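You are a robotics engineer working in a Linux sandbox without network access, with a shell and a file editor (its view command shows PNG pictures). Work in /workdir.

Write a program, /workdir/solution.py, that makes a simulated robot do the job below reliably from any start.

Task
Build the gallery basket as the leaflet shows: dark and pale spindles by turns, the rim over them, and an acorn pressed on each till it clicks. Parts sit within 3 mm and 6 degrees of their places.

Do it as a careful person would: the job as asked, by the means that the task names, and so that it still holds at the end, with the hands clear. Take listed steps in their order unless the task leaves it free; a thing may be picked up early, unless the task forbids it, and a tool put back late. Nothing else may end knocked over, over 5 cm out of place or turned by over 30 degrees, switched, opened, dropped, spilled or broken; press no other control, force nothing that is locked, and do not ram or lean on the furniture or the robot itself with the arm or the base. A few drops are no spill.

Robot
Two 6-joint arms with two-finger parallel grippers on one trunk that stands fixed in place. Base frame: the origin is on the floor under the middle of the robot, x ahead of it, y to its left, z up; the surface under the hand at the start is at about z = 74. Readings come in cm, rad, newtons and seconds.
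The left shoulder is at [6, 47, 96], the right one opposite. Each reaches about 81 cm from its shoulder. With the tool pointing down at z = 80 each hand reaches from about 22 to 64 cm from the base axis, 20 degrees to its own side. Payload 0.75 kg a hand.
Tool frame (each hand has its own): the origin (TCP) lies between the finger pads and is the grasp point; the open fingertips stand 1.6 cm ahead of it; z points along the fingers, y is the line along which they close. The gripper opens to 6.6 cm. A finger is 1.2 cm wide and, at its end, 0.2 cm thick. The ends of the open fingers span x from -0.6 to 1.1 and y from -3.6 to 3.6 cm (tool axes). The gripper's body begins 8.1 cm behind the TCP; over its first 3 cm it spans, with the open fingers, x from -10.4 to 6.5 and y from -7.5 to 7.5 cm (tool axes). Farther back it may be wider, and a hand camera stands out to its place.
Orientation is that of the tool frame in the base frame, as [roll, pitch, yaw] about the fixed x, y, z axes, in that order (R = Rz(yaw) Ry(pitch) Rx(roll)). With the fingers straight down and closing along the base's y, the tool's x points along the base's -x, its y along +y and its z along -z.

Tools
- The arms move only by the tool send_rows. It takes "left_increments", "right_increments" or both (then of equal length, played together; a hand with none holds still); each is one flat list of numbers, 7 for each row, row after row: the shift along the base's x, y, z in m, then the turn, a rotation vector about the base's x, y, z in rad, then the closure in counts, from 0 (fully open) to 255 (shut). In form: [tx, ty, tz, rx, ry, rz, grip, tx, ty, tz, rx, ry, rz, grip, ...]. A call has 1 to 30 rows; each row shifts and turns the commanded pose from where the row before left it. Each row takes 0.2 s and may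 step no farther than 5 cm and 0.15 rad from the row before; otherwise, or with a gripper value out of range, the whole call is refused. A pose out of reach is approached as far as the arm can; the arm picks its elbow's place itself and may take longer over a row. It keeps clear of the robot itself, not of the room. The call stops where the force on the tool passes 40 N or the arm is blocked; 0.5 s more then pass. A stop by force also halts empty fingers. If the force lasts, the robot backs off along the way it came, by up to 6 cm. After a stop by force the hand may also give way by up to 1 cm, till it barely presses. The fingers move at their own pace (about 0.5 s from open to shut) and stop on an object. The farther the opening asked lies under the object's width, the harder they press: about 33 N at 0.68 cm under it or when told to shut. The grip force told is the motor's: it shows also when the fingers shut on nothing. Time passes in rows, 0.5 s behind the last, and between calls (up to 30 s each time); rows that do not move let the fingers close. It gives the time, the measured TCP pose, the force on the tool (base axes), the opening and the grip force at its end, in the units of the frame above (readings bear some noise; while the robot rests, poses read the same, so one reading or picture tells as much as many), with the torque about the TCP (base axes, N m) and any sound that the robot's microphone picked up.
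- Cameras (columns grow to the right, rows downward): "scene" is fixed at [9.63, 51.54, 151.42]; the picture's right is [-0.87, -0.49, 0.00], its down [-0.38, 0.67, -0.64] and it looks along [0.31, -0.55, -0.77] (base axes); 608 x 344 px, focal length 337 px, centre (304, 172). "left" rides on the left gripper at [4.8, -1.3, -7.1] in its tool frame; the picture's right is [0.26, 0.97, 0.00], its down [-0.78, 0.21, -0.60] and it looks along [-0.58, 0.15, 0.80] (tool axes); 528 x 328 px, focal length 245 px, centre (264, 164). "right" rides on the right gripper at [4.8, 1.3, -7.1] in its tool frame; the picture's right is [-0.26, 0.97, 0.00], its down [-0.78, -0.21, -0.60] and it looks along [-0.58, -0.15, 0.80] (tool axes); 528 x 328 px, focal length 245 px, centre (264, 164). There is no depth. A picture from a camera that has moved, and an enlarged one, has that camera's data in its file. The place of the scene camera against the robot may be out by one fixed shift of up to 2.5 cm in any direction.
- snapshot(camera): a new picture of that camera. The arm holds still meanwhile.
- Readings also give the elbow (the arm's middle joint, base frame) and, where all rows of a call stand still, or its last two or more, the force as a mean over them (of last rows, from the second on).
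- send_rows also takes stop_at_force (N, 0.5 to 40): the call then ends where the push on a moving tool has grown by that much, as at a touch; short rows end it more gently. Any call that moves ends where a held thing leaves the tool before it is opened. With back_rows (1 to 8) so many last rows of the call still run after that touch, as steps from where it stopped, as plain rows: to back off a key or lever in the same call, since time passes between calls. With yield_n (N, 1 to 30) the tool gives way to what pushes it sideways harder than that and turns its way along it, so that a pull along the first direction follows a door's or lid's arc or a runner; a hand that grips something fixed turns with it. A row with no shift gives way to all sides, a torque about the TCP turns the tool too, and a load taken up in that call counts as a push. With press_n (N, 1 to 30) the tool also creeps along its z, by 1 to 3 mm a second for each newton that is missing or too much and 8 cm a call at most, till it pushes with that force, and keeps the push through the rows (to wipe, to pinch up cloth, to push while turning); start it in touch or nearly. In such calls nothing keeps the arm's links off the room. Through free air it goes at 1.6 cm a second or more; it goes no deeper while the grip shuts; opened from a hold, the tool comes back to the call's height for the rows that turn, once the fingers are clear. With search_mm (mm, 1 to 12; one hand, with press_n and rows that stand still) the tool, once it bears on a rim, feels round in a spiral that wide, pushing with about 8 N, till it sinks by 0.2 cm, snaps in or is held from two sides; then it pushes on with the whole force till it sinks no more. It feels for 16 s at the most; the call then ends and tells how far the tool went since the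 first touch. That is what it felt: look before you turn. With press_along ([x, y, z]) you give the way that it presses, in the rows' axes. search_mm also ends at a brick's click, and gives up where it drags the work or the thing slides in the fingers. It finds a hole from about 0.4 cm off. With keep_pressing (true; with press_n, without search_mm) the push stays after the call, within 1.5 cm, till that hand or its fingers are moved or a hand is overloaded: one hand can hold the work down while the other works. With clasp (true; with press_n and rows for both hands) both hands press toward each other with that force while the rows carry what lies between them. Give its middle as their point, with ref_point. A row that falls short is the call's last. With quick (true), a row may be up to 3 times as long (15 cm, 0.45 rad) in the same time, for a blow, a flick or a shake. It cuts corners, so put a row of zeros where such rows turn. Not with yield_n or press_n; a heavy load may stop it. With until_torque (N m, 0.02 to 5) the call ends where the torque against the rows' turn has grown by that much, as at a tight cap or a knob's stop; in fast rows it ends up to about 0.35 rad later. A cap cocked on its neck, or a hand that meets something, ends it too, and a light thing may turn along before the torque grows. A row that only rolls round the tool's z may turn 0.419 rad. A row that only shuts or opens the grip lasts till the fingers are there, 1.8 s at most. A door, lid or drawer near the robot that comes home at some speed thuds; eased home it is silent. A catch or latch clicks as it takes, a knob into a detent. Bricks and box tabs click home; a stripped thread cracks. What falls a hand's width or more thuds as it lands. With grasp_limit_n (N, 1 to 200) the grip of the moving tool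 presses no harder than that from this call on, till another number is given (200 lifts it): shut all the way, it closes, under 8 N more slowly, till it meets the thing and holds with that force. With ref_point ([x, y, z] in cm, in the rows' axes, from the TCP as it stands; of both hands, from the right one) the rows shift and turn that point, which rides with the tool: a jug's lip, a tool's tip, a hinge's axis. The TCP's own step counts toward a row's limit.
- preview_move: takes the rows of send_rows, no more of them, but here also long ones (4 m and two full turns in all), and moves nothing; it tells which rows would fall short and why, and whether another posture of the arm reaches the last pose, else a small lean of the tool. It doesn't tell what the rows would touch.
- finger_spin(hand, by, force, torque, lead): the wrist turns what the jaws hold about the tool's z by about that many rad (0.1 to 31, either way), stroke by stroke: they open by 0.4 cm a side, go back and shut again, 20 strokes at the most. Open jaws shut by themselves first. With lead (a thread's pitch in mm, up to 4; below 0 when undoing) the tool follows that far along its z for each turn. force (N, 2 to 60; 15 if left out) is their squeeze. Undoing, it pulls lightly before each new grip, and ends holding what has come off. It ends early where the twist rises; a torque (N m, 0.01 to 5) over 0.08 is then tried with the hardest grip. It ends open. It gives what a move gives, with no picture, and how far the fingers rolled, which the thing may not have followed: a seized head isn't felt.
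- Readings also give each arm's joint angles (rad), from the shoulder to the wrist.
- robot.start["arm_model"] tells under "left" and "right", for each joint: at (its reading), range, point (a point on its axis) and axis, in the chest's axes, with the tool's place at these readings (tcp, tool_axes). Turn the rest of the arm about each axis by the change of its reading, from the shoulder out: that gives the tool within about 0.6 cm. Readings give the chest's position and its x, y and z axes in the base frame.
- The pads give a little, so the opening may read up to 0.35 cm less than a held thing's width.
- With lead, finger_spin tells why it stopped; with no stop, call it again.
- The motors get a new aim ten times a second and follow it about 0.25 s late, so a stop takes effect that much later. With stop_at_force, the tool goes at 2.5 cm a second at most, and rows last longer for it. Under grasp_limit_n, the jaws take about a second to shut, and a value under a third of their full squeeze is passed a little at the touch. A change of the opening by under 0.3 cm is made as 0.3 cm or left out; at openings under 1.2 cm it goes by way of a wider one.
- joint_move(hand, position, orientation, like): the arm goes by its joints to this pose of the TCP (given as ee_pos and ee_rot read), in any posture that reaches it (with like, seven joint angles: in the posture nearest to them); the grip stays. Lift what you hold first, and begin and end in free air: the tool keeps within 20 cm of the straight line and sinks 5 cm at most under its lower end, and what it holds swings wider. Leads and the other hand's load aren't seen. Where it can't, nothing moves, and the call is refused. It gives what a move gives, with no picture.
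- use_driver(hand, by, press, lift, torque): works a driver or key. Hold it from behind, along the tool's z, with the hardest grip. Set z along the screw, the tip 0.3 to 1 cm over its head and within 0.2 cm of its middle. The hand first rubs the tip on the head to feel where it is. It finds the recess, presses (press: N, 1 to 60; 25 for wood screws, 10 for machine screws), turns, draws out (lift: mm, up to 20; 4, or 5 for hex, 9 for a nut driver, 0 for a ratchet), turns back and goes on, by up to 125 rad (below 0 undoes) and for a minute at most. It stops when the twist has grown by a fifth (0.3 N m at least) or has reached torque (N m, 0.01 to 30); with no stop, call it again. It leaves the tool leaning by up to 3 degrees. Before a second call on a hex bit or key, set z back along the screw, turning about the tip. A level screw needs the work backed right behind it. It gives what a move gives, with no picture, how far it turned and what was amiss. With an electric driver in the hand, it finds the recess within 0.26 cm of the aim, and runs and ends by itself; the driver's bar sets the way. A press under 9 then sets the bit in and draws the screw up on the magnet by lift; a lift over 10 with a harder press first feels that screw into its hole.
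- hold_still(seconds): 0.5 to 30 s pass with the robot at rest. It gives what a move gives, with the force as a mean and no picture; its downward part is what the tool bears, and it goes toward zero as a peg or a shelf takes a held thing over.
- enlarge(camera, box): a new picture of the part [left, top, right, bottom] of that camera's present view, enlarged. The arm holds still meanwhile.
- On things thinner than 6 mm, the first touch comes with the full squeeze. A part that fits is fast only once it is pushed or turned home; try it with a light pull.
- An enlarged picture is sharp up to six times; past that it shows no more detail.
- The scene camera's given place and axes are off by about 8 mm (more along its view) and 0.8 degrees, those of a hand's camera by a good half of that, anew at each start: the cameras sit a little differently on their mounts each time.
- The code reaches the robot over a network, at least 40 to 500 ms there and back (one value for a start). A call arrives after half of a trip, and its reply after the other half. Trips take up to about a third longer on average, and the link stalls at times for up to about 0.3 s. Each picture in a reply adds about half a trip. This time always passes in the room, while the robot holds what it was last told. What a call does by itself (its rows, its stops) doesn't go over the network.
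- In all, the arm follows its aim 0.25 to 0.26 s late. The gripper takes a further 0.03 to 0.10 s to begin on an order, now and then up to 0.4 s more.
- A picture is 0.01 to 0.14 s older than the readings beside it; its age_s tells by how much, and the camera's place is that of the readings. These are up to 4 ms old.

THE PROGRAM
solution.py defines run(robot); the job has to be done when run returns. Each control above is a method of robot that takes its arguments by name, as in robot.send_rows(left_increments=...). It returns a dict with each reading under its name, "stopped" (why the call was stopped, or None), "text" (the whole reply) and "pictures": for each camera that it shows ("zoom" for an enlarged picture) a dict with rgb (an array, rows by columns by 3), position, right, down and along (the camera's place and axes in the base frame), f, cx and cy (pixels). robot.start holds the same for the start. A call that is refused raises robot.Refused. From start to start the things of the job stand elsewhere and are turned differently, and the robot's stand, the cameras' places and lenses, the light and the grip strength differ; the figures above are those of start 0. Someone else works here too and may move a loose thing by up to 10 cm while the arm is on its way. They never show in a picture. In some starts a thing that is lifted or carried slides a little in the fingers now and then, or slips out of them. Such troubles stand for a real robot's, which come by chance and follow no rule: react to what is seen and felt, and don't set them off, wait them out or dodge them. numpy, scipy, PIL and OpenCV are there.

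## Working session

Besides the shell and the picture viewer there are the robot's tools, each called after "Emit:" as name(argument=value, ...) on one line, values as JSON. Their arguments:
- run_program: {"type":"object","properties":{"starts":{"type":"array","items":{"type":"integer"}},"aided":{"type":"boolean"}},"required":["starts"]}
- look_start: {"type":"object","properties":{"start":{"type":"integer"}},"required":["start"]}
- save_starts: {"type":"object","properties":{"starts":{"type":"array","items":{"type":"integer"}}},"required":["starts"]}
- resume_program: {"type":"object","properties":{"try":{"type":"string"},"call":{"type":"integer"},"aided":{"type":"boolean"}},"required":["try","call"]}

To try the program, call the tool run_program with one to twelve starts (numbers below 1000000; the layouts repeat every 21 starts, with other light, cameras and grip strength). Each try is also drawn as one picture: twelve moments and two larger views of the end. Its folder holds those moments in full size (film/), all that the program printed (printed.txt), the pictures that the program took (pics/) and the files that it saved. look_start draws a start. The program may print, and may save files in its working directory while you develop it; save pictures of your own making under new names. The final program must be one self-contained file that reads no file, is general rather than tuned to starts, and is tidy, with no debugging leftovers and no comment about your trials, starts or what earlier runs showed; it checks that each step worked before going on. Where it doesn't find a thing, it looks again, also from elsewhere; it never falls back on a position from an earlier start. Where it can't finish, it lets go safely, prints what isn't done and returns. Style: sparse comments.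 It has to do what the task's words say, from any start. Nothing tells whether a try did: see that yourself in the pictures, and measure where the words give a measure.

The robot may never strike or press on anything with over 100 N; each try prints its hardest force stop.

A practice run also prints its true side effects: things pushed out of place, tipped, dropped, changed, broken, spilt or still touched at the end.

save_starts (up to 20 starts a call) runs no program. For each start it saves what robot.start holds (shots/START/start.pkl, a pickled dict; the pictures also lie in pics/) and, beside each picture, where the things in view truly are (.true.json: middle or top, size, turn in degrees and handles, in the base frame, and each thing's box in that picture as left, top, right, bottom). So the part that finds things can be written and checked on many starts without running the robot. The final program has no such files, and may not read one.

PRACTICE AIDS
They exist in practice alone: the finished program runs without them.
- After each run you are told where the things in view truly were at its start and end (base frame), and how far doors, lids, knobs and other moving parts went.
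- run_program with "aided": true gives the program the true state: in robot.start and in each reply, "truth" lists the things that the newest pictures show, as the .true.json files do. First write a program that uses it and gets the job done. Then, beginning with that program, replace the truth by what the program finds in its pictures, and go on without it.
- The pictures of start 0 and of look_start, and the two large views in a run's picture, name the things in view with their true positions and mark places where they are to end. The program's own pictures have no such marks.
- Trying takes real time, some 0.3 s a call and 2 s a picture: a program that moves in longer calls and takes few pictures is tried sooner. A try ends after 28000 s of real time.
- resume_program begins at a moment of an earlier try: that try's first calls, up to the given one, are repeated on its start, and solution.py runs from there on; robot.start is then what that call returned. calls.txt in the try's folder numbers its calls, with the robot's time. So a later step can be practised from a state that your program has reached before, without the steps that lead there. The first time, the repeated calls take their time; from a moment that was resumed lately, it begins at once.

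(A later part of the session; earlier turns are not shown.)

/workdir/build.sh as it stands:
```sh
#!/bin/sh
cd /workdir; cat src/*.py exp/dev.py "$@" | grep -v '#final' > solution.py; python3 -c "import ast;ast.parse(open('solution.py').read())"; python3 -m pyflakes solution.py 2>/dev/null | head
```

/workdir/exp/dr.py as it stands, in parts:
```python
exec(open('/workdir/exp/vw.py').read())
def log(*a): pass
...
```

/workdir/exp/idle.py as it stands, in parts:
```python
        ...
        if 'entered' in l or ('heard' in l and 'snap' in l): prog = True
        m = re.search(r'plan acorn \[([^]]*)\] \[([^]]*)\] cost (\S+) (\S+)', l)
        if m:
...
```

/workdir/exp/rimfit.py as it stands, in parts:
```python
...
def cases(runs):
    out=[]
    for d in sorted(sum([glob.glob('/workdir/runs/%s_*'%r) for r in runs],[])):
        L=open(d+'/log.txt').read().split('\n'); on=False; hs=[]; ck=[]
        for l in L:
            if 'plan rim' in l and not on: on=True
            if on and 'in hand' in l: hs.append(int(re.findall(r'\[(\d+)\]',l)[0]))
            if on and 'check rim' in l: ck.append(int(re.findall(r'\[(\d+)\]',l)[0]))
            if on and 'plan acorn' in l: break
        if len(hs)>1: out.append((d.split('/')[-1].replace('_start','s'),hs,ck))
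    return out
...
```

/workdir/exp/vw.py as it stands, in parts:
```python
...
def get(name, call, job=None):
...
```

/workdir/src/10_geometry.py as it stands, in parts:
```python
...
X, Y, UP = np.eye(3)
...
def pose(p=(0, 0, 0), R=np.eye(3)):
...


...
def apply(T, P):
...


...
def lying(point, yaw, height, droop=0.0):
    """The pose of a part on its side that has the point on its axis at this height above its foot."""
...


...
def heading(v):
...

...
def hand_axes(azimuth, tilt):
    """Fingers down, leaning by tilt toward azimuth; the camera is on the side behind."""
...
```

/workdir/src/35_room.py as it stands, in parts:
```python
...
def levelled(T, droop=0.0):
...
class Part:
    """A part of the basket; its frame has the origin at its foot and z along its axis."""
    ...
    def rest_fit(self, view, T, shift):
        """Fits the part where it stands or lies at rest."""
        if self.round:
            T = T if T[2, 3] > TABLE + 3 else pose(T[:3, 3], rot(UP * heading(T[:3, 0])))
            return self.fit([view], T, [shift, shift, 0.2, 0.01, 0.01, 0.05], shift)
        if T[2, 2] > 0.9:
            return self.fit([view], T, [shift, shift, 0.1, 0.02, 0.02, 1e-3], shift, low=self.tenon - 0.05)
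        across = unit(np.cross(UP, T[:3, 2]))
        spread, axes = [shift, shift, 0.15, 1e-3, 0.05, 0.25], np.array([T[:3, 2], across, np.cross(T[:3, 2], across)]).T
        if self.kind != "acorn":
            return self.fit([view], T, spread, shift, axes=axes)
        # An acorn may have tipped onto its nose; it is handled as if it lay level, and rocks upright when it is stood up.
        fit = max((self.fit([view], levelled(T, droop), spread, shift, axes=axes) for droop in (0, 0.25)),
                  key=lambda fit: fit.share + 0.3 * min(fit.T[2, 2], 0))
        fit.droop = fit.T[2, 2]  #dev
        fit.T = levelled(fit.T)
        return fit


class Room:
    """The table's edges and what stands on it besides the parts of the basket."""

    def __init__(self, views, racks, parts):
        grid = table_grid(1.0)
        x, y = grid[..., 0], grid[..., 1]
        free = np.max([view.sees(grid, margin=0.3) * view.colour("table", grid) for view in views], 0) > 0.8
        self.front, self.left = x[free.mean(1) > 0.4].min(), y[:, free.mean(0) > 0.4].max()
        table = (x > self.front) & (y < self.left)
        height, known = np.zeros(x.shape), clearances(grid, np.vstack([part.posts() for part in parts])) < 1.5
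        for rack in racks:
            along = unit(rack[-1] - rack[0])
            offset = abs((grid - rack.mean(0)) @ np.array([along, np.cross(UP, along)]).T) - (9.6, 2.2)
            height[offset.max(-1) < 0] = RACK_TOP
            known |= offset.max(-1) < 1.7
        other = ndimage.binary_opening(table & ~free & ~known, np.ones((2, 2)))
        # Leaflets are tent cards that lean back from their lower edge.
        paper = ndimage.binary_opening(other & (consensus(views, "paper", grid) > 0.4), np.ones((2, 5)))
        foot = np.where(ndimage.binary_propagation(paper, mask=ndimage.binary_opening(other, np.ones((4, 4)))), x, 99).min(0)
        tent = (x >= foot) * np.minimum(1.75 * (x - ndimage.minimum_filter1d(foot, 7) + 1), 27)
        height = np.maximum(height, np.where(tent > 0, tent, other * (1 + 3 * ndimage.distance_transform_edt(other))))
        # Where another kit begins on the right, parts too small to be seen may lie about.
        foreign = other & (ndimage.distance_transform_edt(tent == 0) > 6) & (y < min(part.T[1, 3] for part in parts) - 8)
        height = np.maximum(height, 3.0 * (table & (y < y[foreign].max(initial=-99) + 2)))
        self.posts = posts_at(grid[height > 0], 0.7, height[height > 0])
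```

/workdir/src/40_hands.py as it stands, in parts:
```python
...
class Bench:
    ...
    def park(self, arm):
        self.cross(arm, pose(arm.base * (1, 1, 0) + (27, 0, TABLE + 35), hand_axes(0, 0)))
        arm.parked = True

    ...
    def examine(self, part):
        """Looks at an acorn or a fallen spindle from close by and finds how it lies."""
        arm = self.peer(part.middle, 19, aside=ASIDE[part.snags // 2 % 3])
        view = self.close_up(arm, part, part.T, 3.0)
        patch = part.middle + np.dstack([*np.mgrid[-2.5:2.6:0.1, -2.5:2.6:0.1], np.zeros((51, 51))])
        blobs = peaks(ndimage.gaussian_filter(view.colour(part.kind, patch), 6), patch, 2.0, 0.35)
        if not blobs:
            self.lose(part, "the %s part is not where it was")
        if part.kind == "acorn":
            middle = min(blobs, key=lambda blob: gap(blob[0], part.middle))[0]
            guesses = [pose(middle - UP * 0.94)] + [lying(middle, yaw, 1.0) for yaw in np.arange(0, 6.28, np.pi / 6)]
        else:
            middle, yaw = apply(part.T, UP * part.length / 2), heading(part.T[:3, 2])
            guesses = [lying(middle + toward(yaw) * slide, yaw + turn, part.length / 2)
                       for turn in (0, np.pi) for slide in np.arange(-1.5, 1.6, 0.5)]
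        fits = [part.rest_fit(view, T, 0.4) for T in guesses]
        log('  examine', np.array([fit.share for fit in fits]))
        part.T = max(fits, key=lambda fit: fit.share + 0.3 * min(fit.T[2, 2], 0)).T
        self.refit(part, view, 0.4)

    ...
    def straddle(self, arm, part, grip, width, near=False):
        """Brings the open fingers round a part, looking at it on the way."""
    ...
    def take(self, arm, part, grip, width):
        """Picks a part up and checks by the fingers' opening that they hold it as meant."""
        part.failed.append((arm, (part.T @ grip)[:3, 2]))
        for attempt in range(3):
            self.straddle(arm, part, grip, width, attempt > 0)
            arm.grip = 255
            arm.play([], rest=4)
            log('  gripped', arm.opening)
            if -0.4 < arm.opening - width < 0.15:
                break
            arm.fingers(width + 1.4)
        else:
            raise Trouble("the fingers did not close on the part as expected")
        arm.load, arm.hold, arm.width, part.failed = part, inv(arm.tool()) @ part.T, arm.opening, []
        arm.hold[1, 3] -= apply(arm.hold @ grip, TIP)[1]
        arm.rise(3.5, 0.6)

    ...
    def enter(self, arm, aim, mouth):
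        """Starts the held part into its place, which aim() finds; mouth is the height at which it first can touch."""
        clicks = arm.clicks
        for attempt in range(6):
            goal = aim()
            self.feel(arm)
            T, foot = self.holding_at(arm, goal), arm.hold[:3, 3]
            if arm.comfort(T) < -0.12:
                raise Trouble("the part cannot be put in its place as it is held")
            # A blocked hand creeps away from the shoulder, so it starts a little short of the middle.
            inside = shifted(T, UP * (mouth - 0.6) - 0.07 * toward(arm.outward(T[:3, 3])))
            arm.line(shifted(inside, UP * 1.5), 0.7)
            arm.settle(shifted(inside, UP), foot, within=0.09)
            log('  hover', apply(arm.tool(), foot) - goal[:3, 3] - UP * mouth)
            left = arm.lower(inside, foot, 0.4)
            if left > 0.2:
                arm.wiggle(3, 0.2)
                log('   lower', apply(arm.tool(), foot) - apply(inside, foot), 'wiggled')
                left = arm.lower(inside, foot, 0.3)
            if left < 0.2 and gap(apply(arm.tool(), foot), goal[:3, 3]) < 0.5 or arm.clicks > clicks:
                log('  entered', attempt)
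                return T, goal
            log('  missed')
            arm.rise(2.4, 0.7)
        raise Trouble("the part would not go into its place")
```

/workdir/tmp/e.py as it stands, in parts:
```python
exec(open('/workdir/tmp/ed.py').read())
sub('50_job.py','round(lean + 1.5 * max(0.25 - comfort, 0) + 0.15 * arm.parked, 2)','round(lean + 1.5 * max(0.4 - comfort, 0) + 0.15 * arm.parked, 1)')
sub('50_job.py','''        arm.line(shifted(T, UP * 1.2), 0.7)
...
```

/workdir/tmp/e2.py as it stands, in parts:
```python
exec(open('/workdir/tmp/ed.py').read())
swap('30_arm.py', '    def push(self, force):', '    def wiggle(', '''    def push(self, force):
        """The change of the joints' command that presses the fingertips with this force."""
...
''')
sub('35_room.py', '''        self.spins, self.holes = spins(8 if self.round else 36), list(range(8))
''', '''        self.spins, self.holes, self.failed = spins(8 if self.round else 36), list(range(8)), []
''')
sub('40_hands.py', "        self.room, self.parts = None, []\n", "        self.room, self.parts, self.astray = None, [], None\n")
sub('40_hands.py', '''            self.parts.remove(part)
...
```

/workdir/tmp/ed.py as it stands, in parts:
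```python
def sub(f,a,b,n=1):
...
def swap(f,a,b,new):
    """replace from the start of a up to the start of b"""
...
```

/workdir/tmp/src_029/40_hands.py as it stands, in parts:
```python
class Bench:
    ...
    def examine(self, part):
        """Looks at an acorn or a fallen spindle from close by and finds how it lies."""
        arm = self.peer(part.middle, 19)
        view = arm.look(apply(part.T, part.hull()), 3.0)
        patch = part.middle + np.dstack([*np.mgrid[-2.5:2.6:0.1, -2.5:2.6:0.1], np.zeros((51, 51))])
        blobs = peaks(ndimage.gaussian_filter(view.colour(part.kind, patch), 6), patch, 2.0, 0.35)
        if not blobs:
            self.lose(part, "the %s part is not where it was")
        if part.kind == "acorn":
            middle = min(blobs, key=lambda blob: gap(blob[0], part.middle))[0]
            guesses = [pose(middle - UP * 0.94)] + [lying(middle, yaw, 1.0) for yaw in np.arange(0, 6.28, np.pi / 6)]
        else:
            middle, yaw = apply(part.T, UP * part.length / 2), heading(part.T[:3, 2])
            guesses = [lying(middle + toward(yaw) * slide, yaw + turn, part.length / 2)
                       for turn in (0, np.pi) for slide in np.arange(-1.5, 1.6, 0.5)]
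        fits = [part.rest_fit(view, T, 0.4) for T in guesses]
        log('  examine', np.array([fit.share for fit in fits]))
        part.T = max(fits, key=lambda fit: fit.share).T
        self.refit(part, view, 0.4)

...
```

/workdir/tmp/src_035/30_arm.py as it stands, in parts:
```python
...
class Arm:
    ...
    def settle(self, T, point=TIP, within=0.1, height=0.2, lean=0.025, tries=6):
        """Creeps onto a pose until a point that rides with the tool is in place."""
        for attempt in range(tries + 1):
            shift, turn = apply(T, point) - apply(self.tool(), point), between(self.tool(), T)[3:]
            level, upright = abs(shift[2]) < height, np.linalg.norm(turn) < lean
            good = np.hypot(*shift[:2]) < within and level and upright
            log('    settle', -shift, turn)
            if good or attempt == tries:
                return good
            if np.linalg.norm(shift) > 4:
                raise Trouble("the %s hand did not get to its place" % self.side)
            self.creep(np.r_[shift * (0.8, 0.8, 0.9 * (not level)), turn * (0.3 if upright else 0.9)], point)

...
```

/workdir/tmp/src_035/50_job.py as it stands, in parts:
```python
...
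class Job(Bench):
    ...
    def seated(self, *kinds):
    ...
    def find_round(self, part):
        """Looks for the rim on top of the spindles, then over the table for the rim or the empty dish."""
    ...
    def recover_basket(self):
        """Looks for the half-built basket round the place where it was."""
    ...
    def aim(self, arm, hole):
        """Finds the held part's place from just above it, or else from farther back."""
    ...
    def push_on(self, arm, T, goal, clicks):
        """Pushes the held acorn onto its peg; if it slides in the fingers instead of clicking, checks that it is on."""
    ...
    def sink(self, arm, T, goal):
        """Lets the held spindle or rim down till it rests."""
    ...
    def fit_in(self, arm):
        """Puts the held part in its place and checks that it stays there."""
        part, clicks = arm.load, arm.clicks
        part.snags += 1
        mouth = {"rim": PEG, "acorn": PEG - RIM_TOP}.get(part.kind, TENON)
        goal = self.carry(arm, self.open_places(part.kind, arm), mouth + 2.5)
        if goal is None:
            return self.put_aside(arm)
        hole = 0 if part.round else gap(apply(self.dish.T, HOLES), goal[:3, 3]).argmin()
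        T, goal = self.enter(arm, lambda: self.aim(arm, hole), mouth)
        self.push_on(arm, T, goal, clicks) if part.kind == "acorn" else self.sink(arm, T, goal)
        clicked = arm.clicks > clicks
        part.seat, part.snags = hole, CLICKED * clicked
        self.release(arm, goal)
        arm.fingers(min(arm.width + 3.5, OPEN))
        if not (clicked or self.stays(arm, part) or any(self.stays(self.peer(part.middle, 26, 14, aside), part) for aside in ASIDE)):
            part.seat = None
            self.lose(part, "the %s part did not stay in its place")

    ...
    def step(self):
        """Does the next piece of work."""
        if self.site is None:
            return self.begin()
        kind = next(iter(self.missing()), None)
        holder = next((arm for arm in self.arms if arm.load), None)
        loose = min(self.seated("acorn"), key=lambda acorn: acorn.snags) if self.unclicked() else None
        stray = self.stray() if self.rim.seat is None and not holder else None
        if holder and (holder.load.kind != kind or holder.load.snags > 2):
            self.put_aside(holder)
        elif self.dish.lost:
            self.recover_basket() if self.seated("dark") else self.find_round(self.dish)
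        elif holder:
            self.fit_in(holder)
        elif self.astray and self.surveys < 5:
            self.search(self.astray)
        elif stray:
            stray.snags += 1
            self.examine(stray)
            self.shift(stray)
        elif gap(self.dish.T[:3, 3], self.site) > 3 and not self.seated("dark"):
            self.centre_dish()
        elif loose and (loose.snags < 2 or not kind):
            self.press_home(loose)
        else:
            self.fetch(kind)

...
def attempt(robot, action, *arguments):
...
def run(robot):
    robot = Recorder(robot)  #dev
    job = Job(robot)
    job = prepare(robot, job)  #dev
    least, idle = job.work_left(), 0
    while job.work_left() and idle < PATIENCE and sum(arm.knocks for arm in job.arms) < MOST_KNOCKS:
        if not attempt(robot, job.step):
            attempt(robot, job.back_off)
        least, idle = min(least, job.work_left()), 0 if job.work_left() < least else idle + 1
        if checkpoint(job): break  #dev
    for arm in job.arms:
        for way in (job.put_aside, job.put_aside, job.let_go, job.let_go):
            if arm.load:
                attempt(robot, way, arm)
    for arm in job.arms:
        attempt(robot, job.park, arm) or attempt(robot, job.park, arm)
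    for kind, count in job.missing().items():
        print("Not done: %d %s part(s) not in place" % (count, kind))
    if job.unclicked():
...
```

```bash
cd /workdir && python3 - <<'EOF'
exec(open('/workdir/tmp/ed.py').read())
swap('35_room.py', "        fit = max((self.fit([view], levelled(T, droop)", "\n\nclass Room", '''        fits = [self.fit([view], levelled(T, droop), spread, shift, axes=axes) for droop in (0, 0.25)]
        for fit in fits:
            fit.droop = fit.T[2, 2]  #dev
            fit.share, fit.T = fit.share + 0.3 * min(fit.T[2, 2], 0), levelled(fit.T)
        return max(fits, key=lambda fit: fit.share)
''')
sub('40_hands.py', "max(fits, key=lambda fit: fit.share + 0.3 * min(fit.T[2, 2], 0)).T", "max(fits, key=lambda fit: fit.share).T")
sub('40_hands.py', "hand_axes(0, 0)))\n        arm.parked", "hand_axes(-arm.sign, 0)))\n        arm.parked")
sub('40_hands.py', "        for attempt in range(3):\n            self.straddle(arm, part, grip, width, attempt > 0)", "        for near in (False, True, True):\n            self.straddle(arm, part, grip, width, near)")
sub('40_hands.py', "        for attempt in range(6):\n            goal = aim()", "        for _ in range(6):\n            goal = aim()")
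sub('40_hands.py', "log('  entered', attempt)", "log('  entered', _)")
sub('30_arm.py', "for attempt in range(tries + 1):", "for tried in range(tries + 1):")
sub('30_arm.py', "if good or attempt == tries:", "if good or tried == tries:")
sub('50_job.py', '''        self.push_on(arm, T, goal, clicks) if part.kind == "acorn" else self.sink(arm, T, goal)
''', '''        if part.kind == "acorn":
            self.push_on(arm, T, goal, clicks)
        else:
            self.sink(arm, T, goal)
''')
sub('50_job.py', '''        elif self.dish.lost:
            self.recover_basket() if self.seated("dark") else self.find_round(self.dish)
''', '''        elif self.dish.lost and self.seated("dark"):
            self.recover_basket()
        elif self.dish.lost:
            self.find_round(self.dish)
''')
sub('50_job.py', '''        attempt(robot, job.park, arm) or attempt(robot, job.park, arm)
''', '''        if not attempt(robot, job.park, arm):
            attempt(robot, job.park, arm)
''')
EOF
cat > exp/lv.py <<'EOF'
exec(open('/workdir/exp/vw.py').read())
def log(*a): pass
for name in ('035s107', '035s103', '034s93'):
    L = open('/workdir/runs/%s/log.txt' % name.replace('s', '_start')).read().split('\n')
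    for i, l in enumerate(L):
        if 'examine' in l and 'plan acorn' in L[i + 2]:
            call = int(re.findall(r'\[(\d+)\]', l)[0])
            p, z = [np.array(s.split(), float) for s in re.findall(r'\[([^]]*)\]', L[i + 2])[1:3]]
            job, view = get(name, call)
            part = Part('acorn', lying(p, heading(z), 0, -np.arcsin(min(z[2], 1))) if z[2] < 0.9 else pose(p))
            old = part.T; mid = part.middle
            guesses = [pose(mid - UP * 0.94)] + [lying(mid, yaw, 1.0) for yaw in np.arange(0, 6.28, np.pi / 6)]
            fits = [part.rest_fit(view, T, 0.4) for T in guesses]
            fit = max(fits, key=lambda fit: fit.share)
            wrong = max([f.share for f in fits if f.T[:3, 2] @ fit.T[:3, 2] < 0.5])
            fit = part.rest_fit(view, fit.T, 0.4)
            print(name, call, z, fit.T[:3, 2], apply(fit.T, UP * 0.8) - apply(old, UP * 0.8), 'share %.2f wrong %.2f droop %.2f' % (fit.share, wrong, getattr(fit, 'droop', 0)))
EOF
python3 exp/lv.py | awk 'NR%2==0 || /droop -0.[123]/' | head -70
```

```text
035s107 101 [0.61 0.79 0.01] [0.61 0.79 0.  ] [ 0.01 -0.   -0.04] share 0.98 wrong 0.33 droop 0.01
035s107 146 [-0.54 -0.84  0.02] [-0.54 -0.84  0.  ] [ 0.    0.   -0.03] share 0.99 wrong 0.38 droop 0.02
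035s107 560 [-0.52  0.85  0.  ] [-0.52  0.85  0.  ] [ 0.   -0.   -0.02] share 0.99 wrong 0.38 droop 0.00
035s107 606 [-0.56  0.83 -0.01] [-0.56  0.83  0.  ] [ 0.02  0.01 -0.02] share 0.92 wrong 0.41 droop -0.01
035s107 650 [0.74 0.67 0.01] [0.74 0.67 0.  ] [-0.    0.   -0.03] share 0.99 wrong 0.39 droop 0.01
035s107 699 [0.   0.01 1.  ] [0.   0.01 1.  ] [-0.    0.    0.07] share 0.89 wrong 0.23 droop 0.00
035s107 748 [-0.12  0.99 -0.  ] [-0.12  0.99  0.  ] [ 0.01  0.01 -0.04] share 0.98 wrong 0.36 droop -0.00
035s107 811 [0.89 0.45 0.01] [0.89 0.45 0.  ] [ 0.    0.   -0.01] share 0.94 wrong 0.42 droop 0.01
035s107 867 [0.93 0.36 0.01] [0.93 0.36 0.  ] [-0.  0.  0.] share 0.98 wrong 0.43 droop 0.01
035s107 948 [0.97 0.23 0.01] [0.97 0.23 0.  ] [0.   0.01 0.01] share 0.98 wrong 0.44 droop 0.01
035s107 1010 [ 1.   -0.    0.01] [ 1. -0.  0.] [-0.    0.    0.01] share 0.96 wrong 0.41 droop 0.01
035s107 1074 [ 0.92  0.2  -0.34] [0.98 0.21 0.  ] [ 0.01  0.01 -0.08] share 0.82 wrong 0.36 droop -0.32
035s107 1124 [ 0.01 -0.02  1.  ] [ 0.01 -0.01  1.  ] [ 0.   -0.01  0.06] share 0.92 wrong 0.23 droop 0.00
035s107 1163 [ 0.82  0.54 -0.17] [0.83 0.55 0.  ] [-0.   -0.   -0.02] share 0.95 wrong 0.43 droop -0.15
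035s107 1185 [ 0.84  0.52 -0.16] [0.85 0.53 0.  ] [-0.   -0.   -0.02] share 0.95 wrong 0.42 droop -0.14
035s107 1209 [ 0.84  0.52 -0.18] [0.85 0.53 0.  ] [ 0.01 -0.   -0.04] share 0.94 wrong 0.39 droop -0.19
035s107 1232 [ 0.81  0.53 -0.24] [0.84 0.54 0.  ] [ 0.01 -0.01 -0.04] share 0.91 wrong 0.42 droop -0.24
035s107 1254 [ 0.67  0.65 -0.35] [0.71 0.7  0.  ] [ 0.01 -0.   -0.06] share 0.84 wrong 0.32 droop -0.32
035s107 1277 [0.85 0.52 0.01] [0.85 0.52 0.  ] [ 0.01  0.   -0.03] share 0.92 wrong 0.39 droop 0.01
035s103 64 [ 0.47 -0.88  0.02] [ 0.47 -0.88  0.  ] [ 0.01  0.   -0.04] share 0.99 wrong 0.32 droop 0.01
035s103 112 [0.51 0.86 0.01] [0.51 0.86 0.  ] [ 0.02 -0.   -0.05] share 0.97 wrong 0.34 droop 0.01
035s103 159 [0.99 0.17 0.01] [0.99 0.17 0.  ] [ 0.02 -0.01 -0.06] share 0.99 wrong 0.38 droop 0.01
035s103 591 [-1.   -0.02  0.  ] [-1.   -0.02  0.  ] [-0.   -0.    0.02] share 0.99 wrong 0.39 droop 0.00
035s103 646 [-0.01  0.02  1.  ] [-0.01  0.01  1.  ] [-0.01  0.01  0.06] share 0.94 wrong 0.21 droop 0.00
035s103 725 [ 0. -0.  1.] [ 0. -0.  1.] [-0.01 -0.01  0.08] share 0.77 wrong 0.25 droop 0.00
035s103 824 [0. 0. 1.] [0. 0. 1.] [-0.01  0.    0.06] share 0.91 wrong 0.25 droop 0.00
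035s103 896 [ 0.74  0.64 -0.19] [0.76 0.65 0.  ] [ 0.01  0.   -0.06] share 0.93 wrong 0.35 droop -0.20
035s103 947 [0.02 0.02 1.  ] [0.02 0.02 1.  ] [0.   0.02 0.02] share 0.96 wrong 0.21 droop 0.00
035s103 989 [ 0.84  0.5  -0.19] [0.86 0.51 0.  ] [ 0.    0.   -0.02] share 0.93 wrong 0.35 droop -0.19
035s103 1012 [ 0.84  0.52 -0.17] [0.85 0.53 0.  ] [-0.   -0.   -0.02] share 0.95 wrong 0.40 droop -0.14
035s103 1058 [ 0.02 -0.    1.  ] [ 0.02 -0.    1.  ] [ 0.   -0.    0.06] share 0.94 wrong 0.23 droop 0.00
034s93 92 [ 0.25 -0.97  0.02] [ 0.25 -0.97  0.  ] [ 0.    0.01 -0.01] share 0.99 wrong 0.30 droop 0.02
034s93 153 [ 0.54 -0.84  0.  ] [ 0.54 -0.84  0.  ] [ 0.01  0.03 -0.02] share 0.98 wrong 0.37 droop -0.00
034s93 156 [ 0.11  0.98 -0.18] [0.11 0.99 0.  ] [ 0.01  0.01 -0.07] share 0.94 wrong 0.41 droop -0.18
034s93 294 [ 0.54 -0.84 -0.  ] [ 0.57 -0.82  0.  ] [ 0.07  0.11 -0.11] share 0.97 wrong 0.33 droop -0.04
034s93 568 [-0.07 -1.   -0.  ] [-0.07 -1.    0.  ] [ 0.02 -0.01 -0.07] share 0.99 wrong 0.32 droop -0.00
034s93 623 [-0.32 -0.95  0.01] [-0.32 -0.95  0.  ] [ 0.   -0.01 -0.04] share 0.99 wrong 0.40 droop 0.01
034s93 672 [-0.01  0.01  1.  ] [-0. -0.  1.] [-0.02  0.    0.05] share 0.91 wrong 0.20 droop 0.00
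034s93 772 [0.01 0.   1.  ] [0.01 0.   1.  ] [0.   0.   0.06] share 0.92 wrong 0.22 droop 0.00
034s93 883 [ 0.47  0.86 -0.19] [0.48 0.88 0.  ] [ 0.01  0.01 -0.07] share 0.93 wrong 0.40 droop -0.20
034s93 903 [ 0.88  0.44 -0.19] [0.89 0.45 0.  ] [ 0.01  0.01 -0.01] share 0.91 wrong 0.37 droop -0.19
034s93 927 [-0.98 -0.18  0.01] [-0.98 -0.18  0.  ] [ 0.01  0.01 -0.04] share 0.92 wrong 0.41 droop 0.01
034s93 970 [ 0.91  0.37 -0.18] [0.93 0.38 0.  ] [ 0.01  0.01 -0.04] share 0.88 wrong 0.38 droop -0.19
034s93 993 [ 0.18  0.96 -0.24] [0.18 0.98 0.  ] [ 0.02 -0.   -0.13] share 0.92 wrong 0.42 droop -0.23
034s93 1016 [ 0.85  0.53 -0.  ] [0.85 0.53 0.  ] [ 0.01 -0.01 -0.04] share 0.95 wrong 0.36 droop -0.00
034s93 1091 [0.83 0.56 0.01] [0.83 0.56 0.  ] [-0.    0.   -0.03] share 0.98 wrong 0.37 droop 0.01
034s93 1176 [ 0.93  0.32 -0.17] [0.95 0.32 0.  ] [-0.01 -0.01 -0.03] share 0.95 wrong 0.42 droop -0.15
034s93 1198 [ 0.61 -0.75 -0.24] [ 0.63 -0.78  0.  ] [ 0.01 -0.01 -0.07] share 0.92 wrong 0.34 droop -0.25
034s93 1220 [ 0.76  0.6  -0.23] [0.79 0.62 0.  ] [ 0.01 -0.   -0.05] share 0.92 wrong 0.41 droop -0.23
034s93 1265 [ 0.02 -0.01  1.  ] [ 0.02 -0.01  1.  ] [ 0.01 -0.    0.07] share 0.92 wrong 0.23 droop 0.00
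034s93 1338 [ 0.76  0.61 -0.24] [0.78 0.62 0.  ] [ 0.01  0.   -0.07] share 0.91 wrong 0.37 droop -0.24
034s93 1362 [ 0.85  0.53 -0.01] [0.85 0.53 0.  ] [-0.   -0.    0.01] share 0.93 wrong 0.36 droop -0.01
```

```bash
cd /workdir && cat > final.sh <<'EOF'
#!/bin/sh
cd /workdir
cat src/*.py | grep -v '^ *log(' | grep -v '#dev' | sed 's/ *#final$//' > "${1:-solution.py}"
python3 -c "import ast,sys;ast.parse(open('${1:-solution.py}').read())"
python3 -m pyflakes "${1:-solution.py}"
EOF
chmod +x final.sh && ./final.sh tmp/final.py; wc -l tmp/final.py; awk 'length > 130 {print FILENAME": "FNR": "length}' tmp/final.py; grep -n "#" tmp/final.py | cut -c1-170; ./build.sh
```

```text
1818 tmp/final.py
tmp/final.py: 758: 138
tmp/final.py: 1737: 133
22:# Poses are 4 x 4 matrices; a twist is a shift followed by a rotation vector.
168:# Turned parts as (radius, height) outlines, from the foot up.
181:# Cross-sections of a finger: height along the tool, x from, x to, y from, y to (y beyond the jaw's opening).
184:# Kinds of edge: colour mix that falls outward across it (None: any change), colour inside, colour outside.
386:        # The seventh unknown is how far blur swells all outlines, in pixels.
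540:# Doubt about an arm's errors: joint zeros, sag of four joints, base shift, camera shift and camera turn.
544:JOINT_STIFFNESS = np.array([4300, 26000, 22000, 1000, 3700, 1000])  # N cm per rad
743:        # A hand that sinks is drawn toward the shoulder, so the push leans away from it.
953:        # An acorn may have tipped onto its nose; it is handled as if it lay level, and rocks upright when it is stood up.
976:        # Leaflets are tent cards that lean back from their lower edge.
981:        # Where another kit begins on the right, parts too small to be seen may lie about.
987:BOLD = 0.4  # The share of the usual safety margins that is kept where there is no other way.
989:ASIDE = (0, 0.5, -0.5)  # Repeated looks at a thing come from these sides in turn.
1307:            # A blocked hand creeps away from the shoulder, so it starts a little short of the middle.
1323:FAR = 68.5  # From this distance to the nearer shoulder on, few grips reach an acorn.
1324:CLICKED = 10  # An acorn that has clicked is pressed again only after this many vain presses on the others.
1325:PATIENCE, MOST_KNOCKS = 30, 5  # Steps without progress, and stops by force, after which the job is given up.
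python3.13: No module named pyflakes
```

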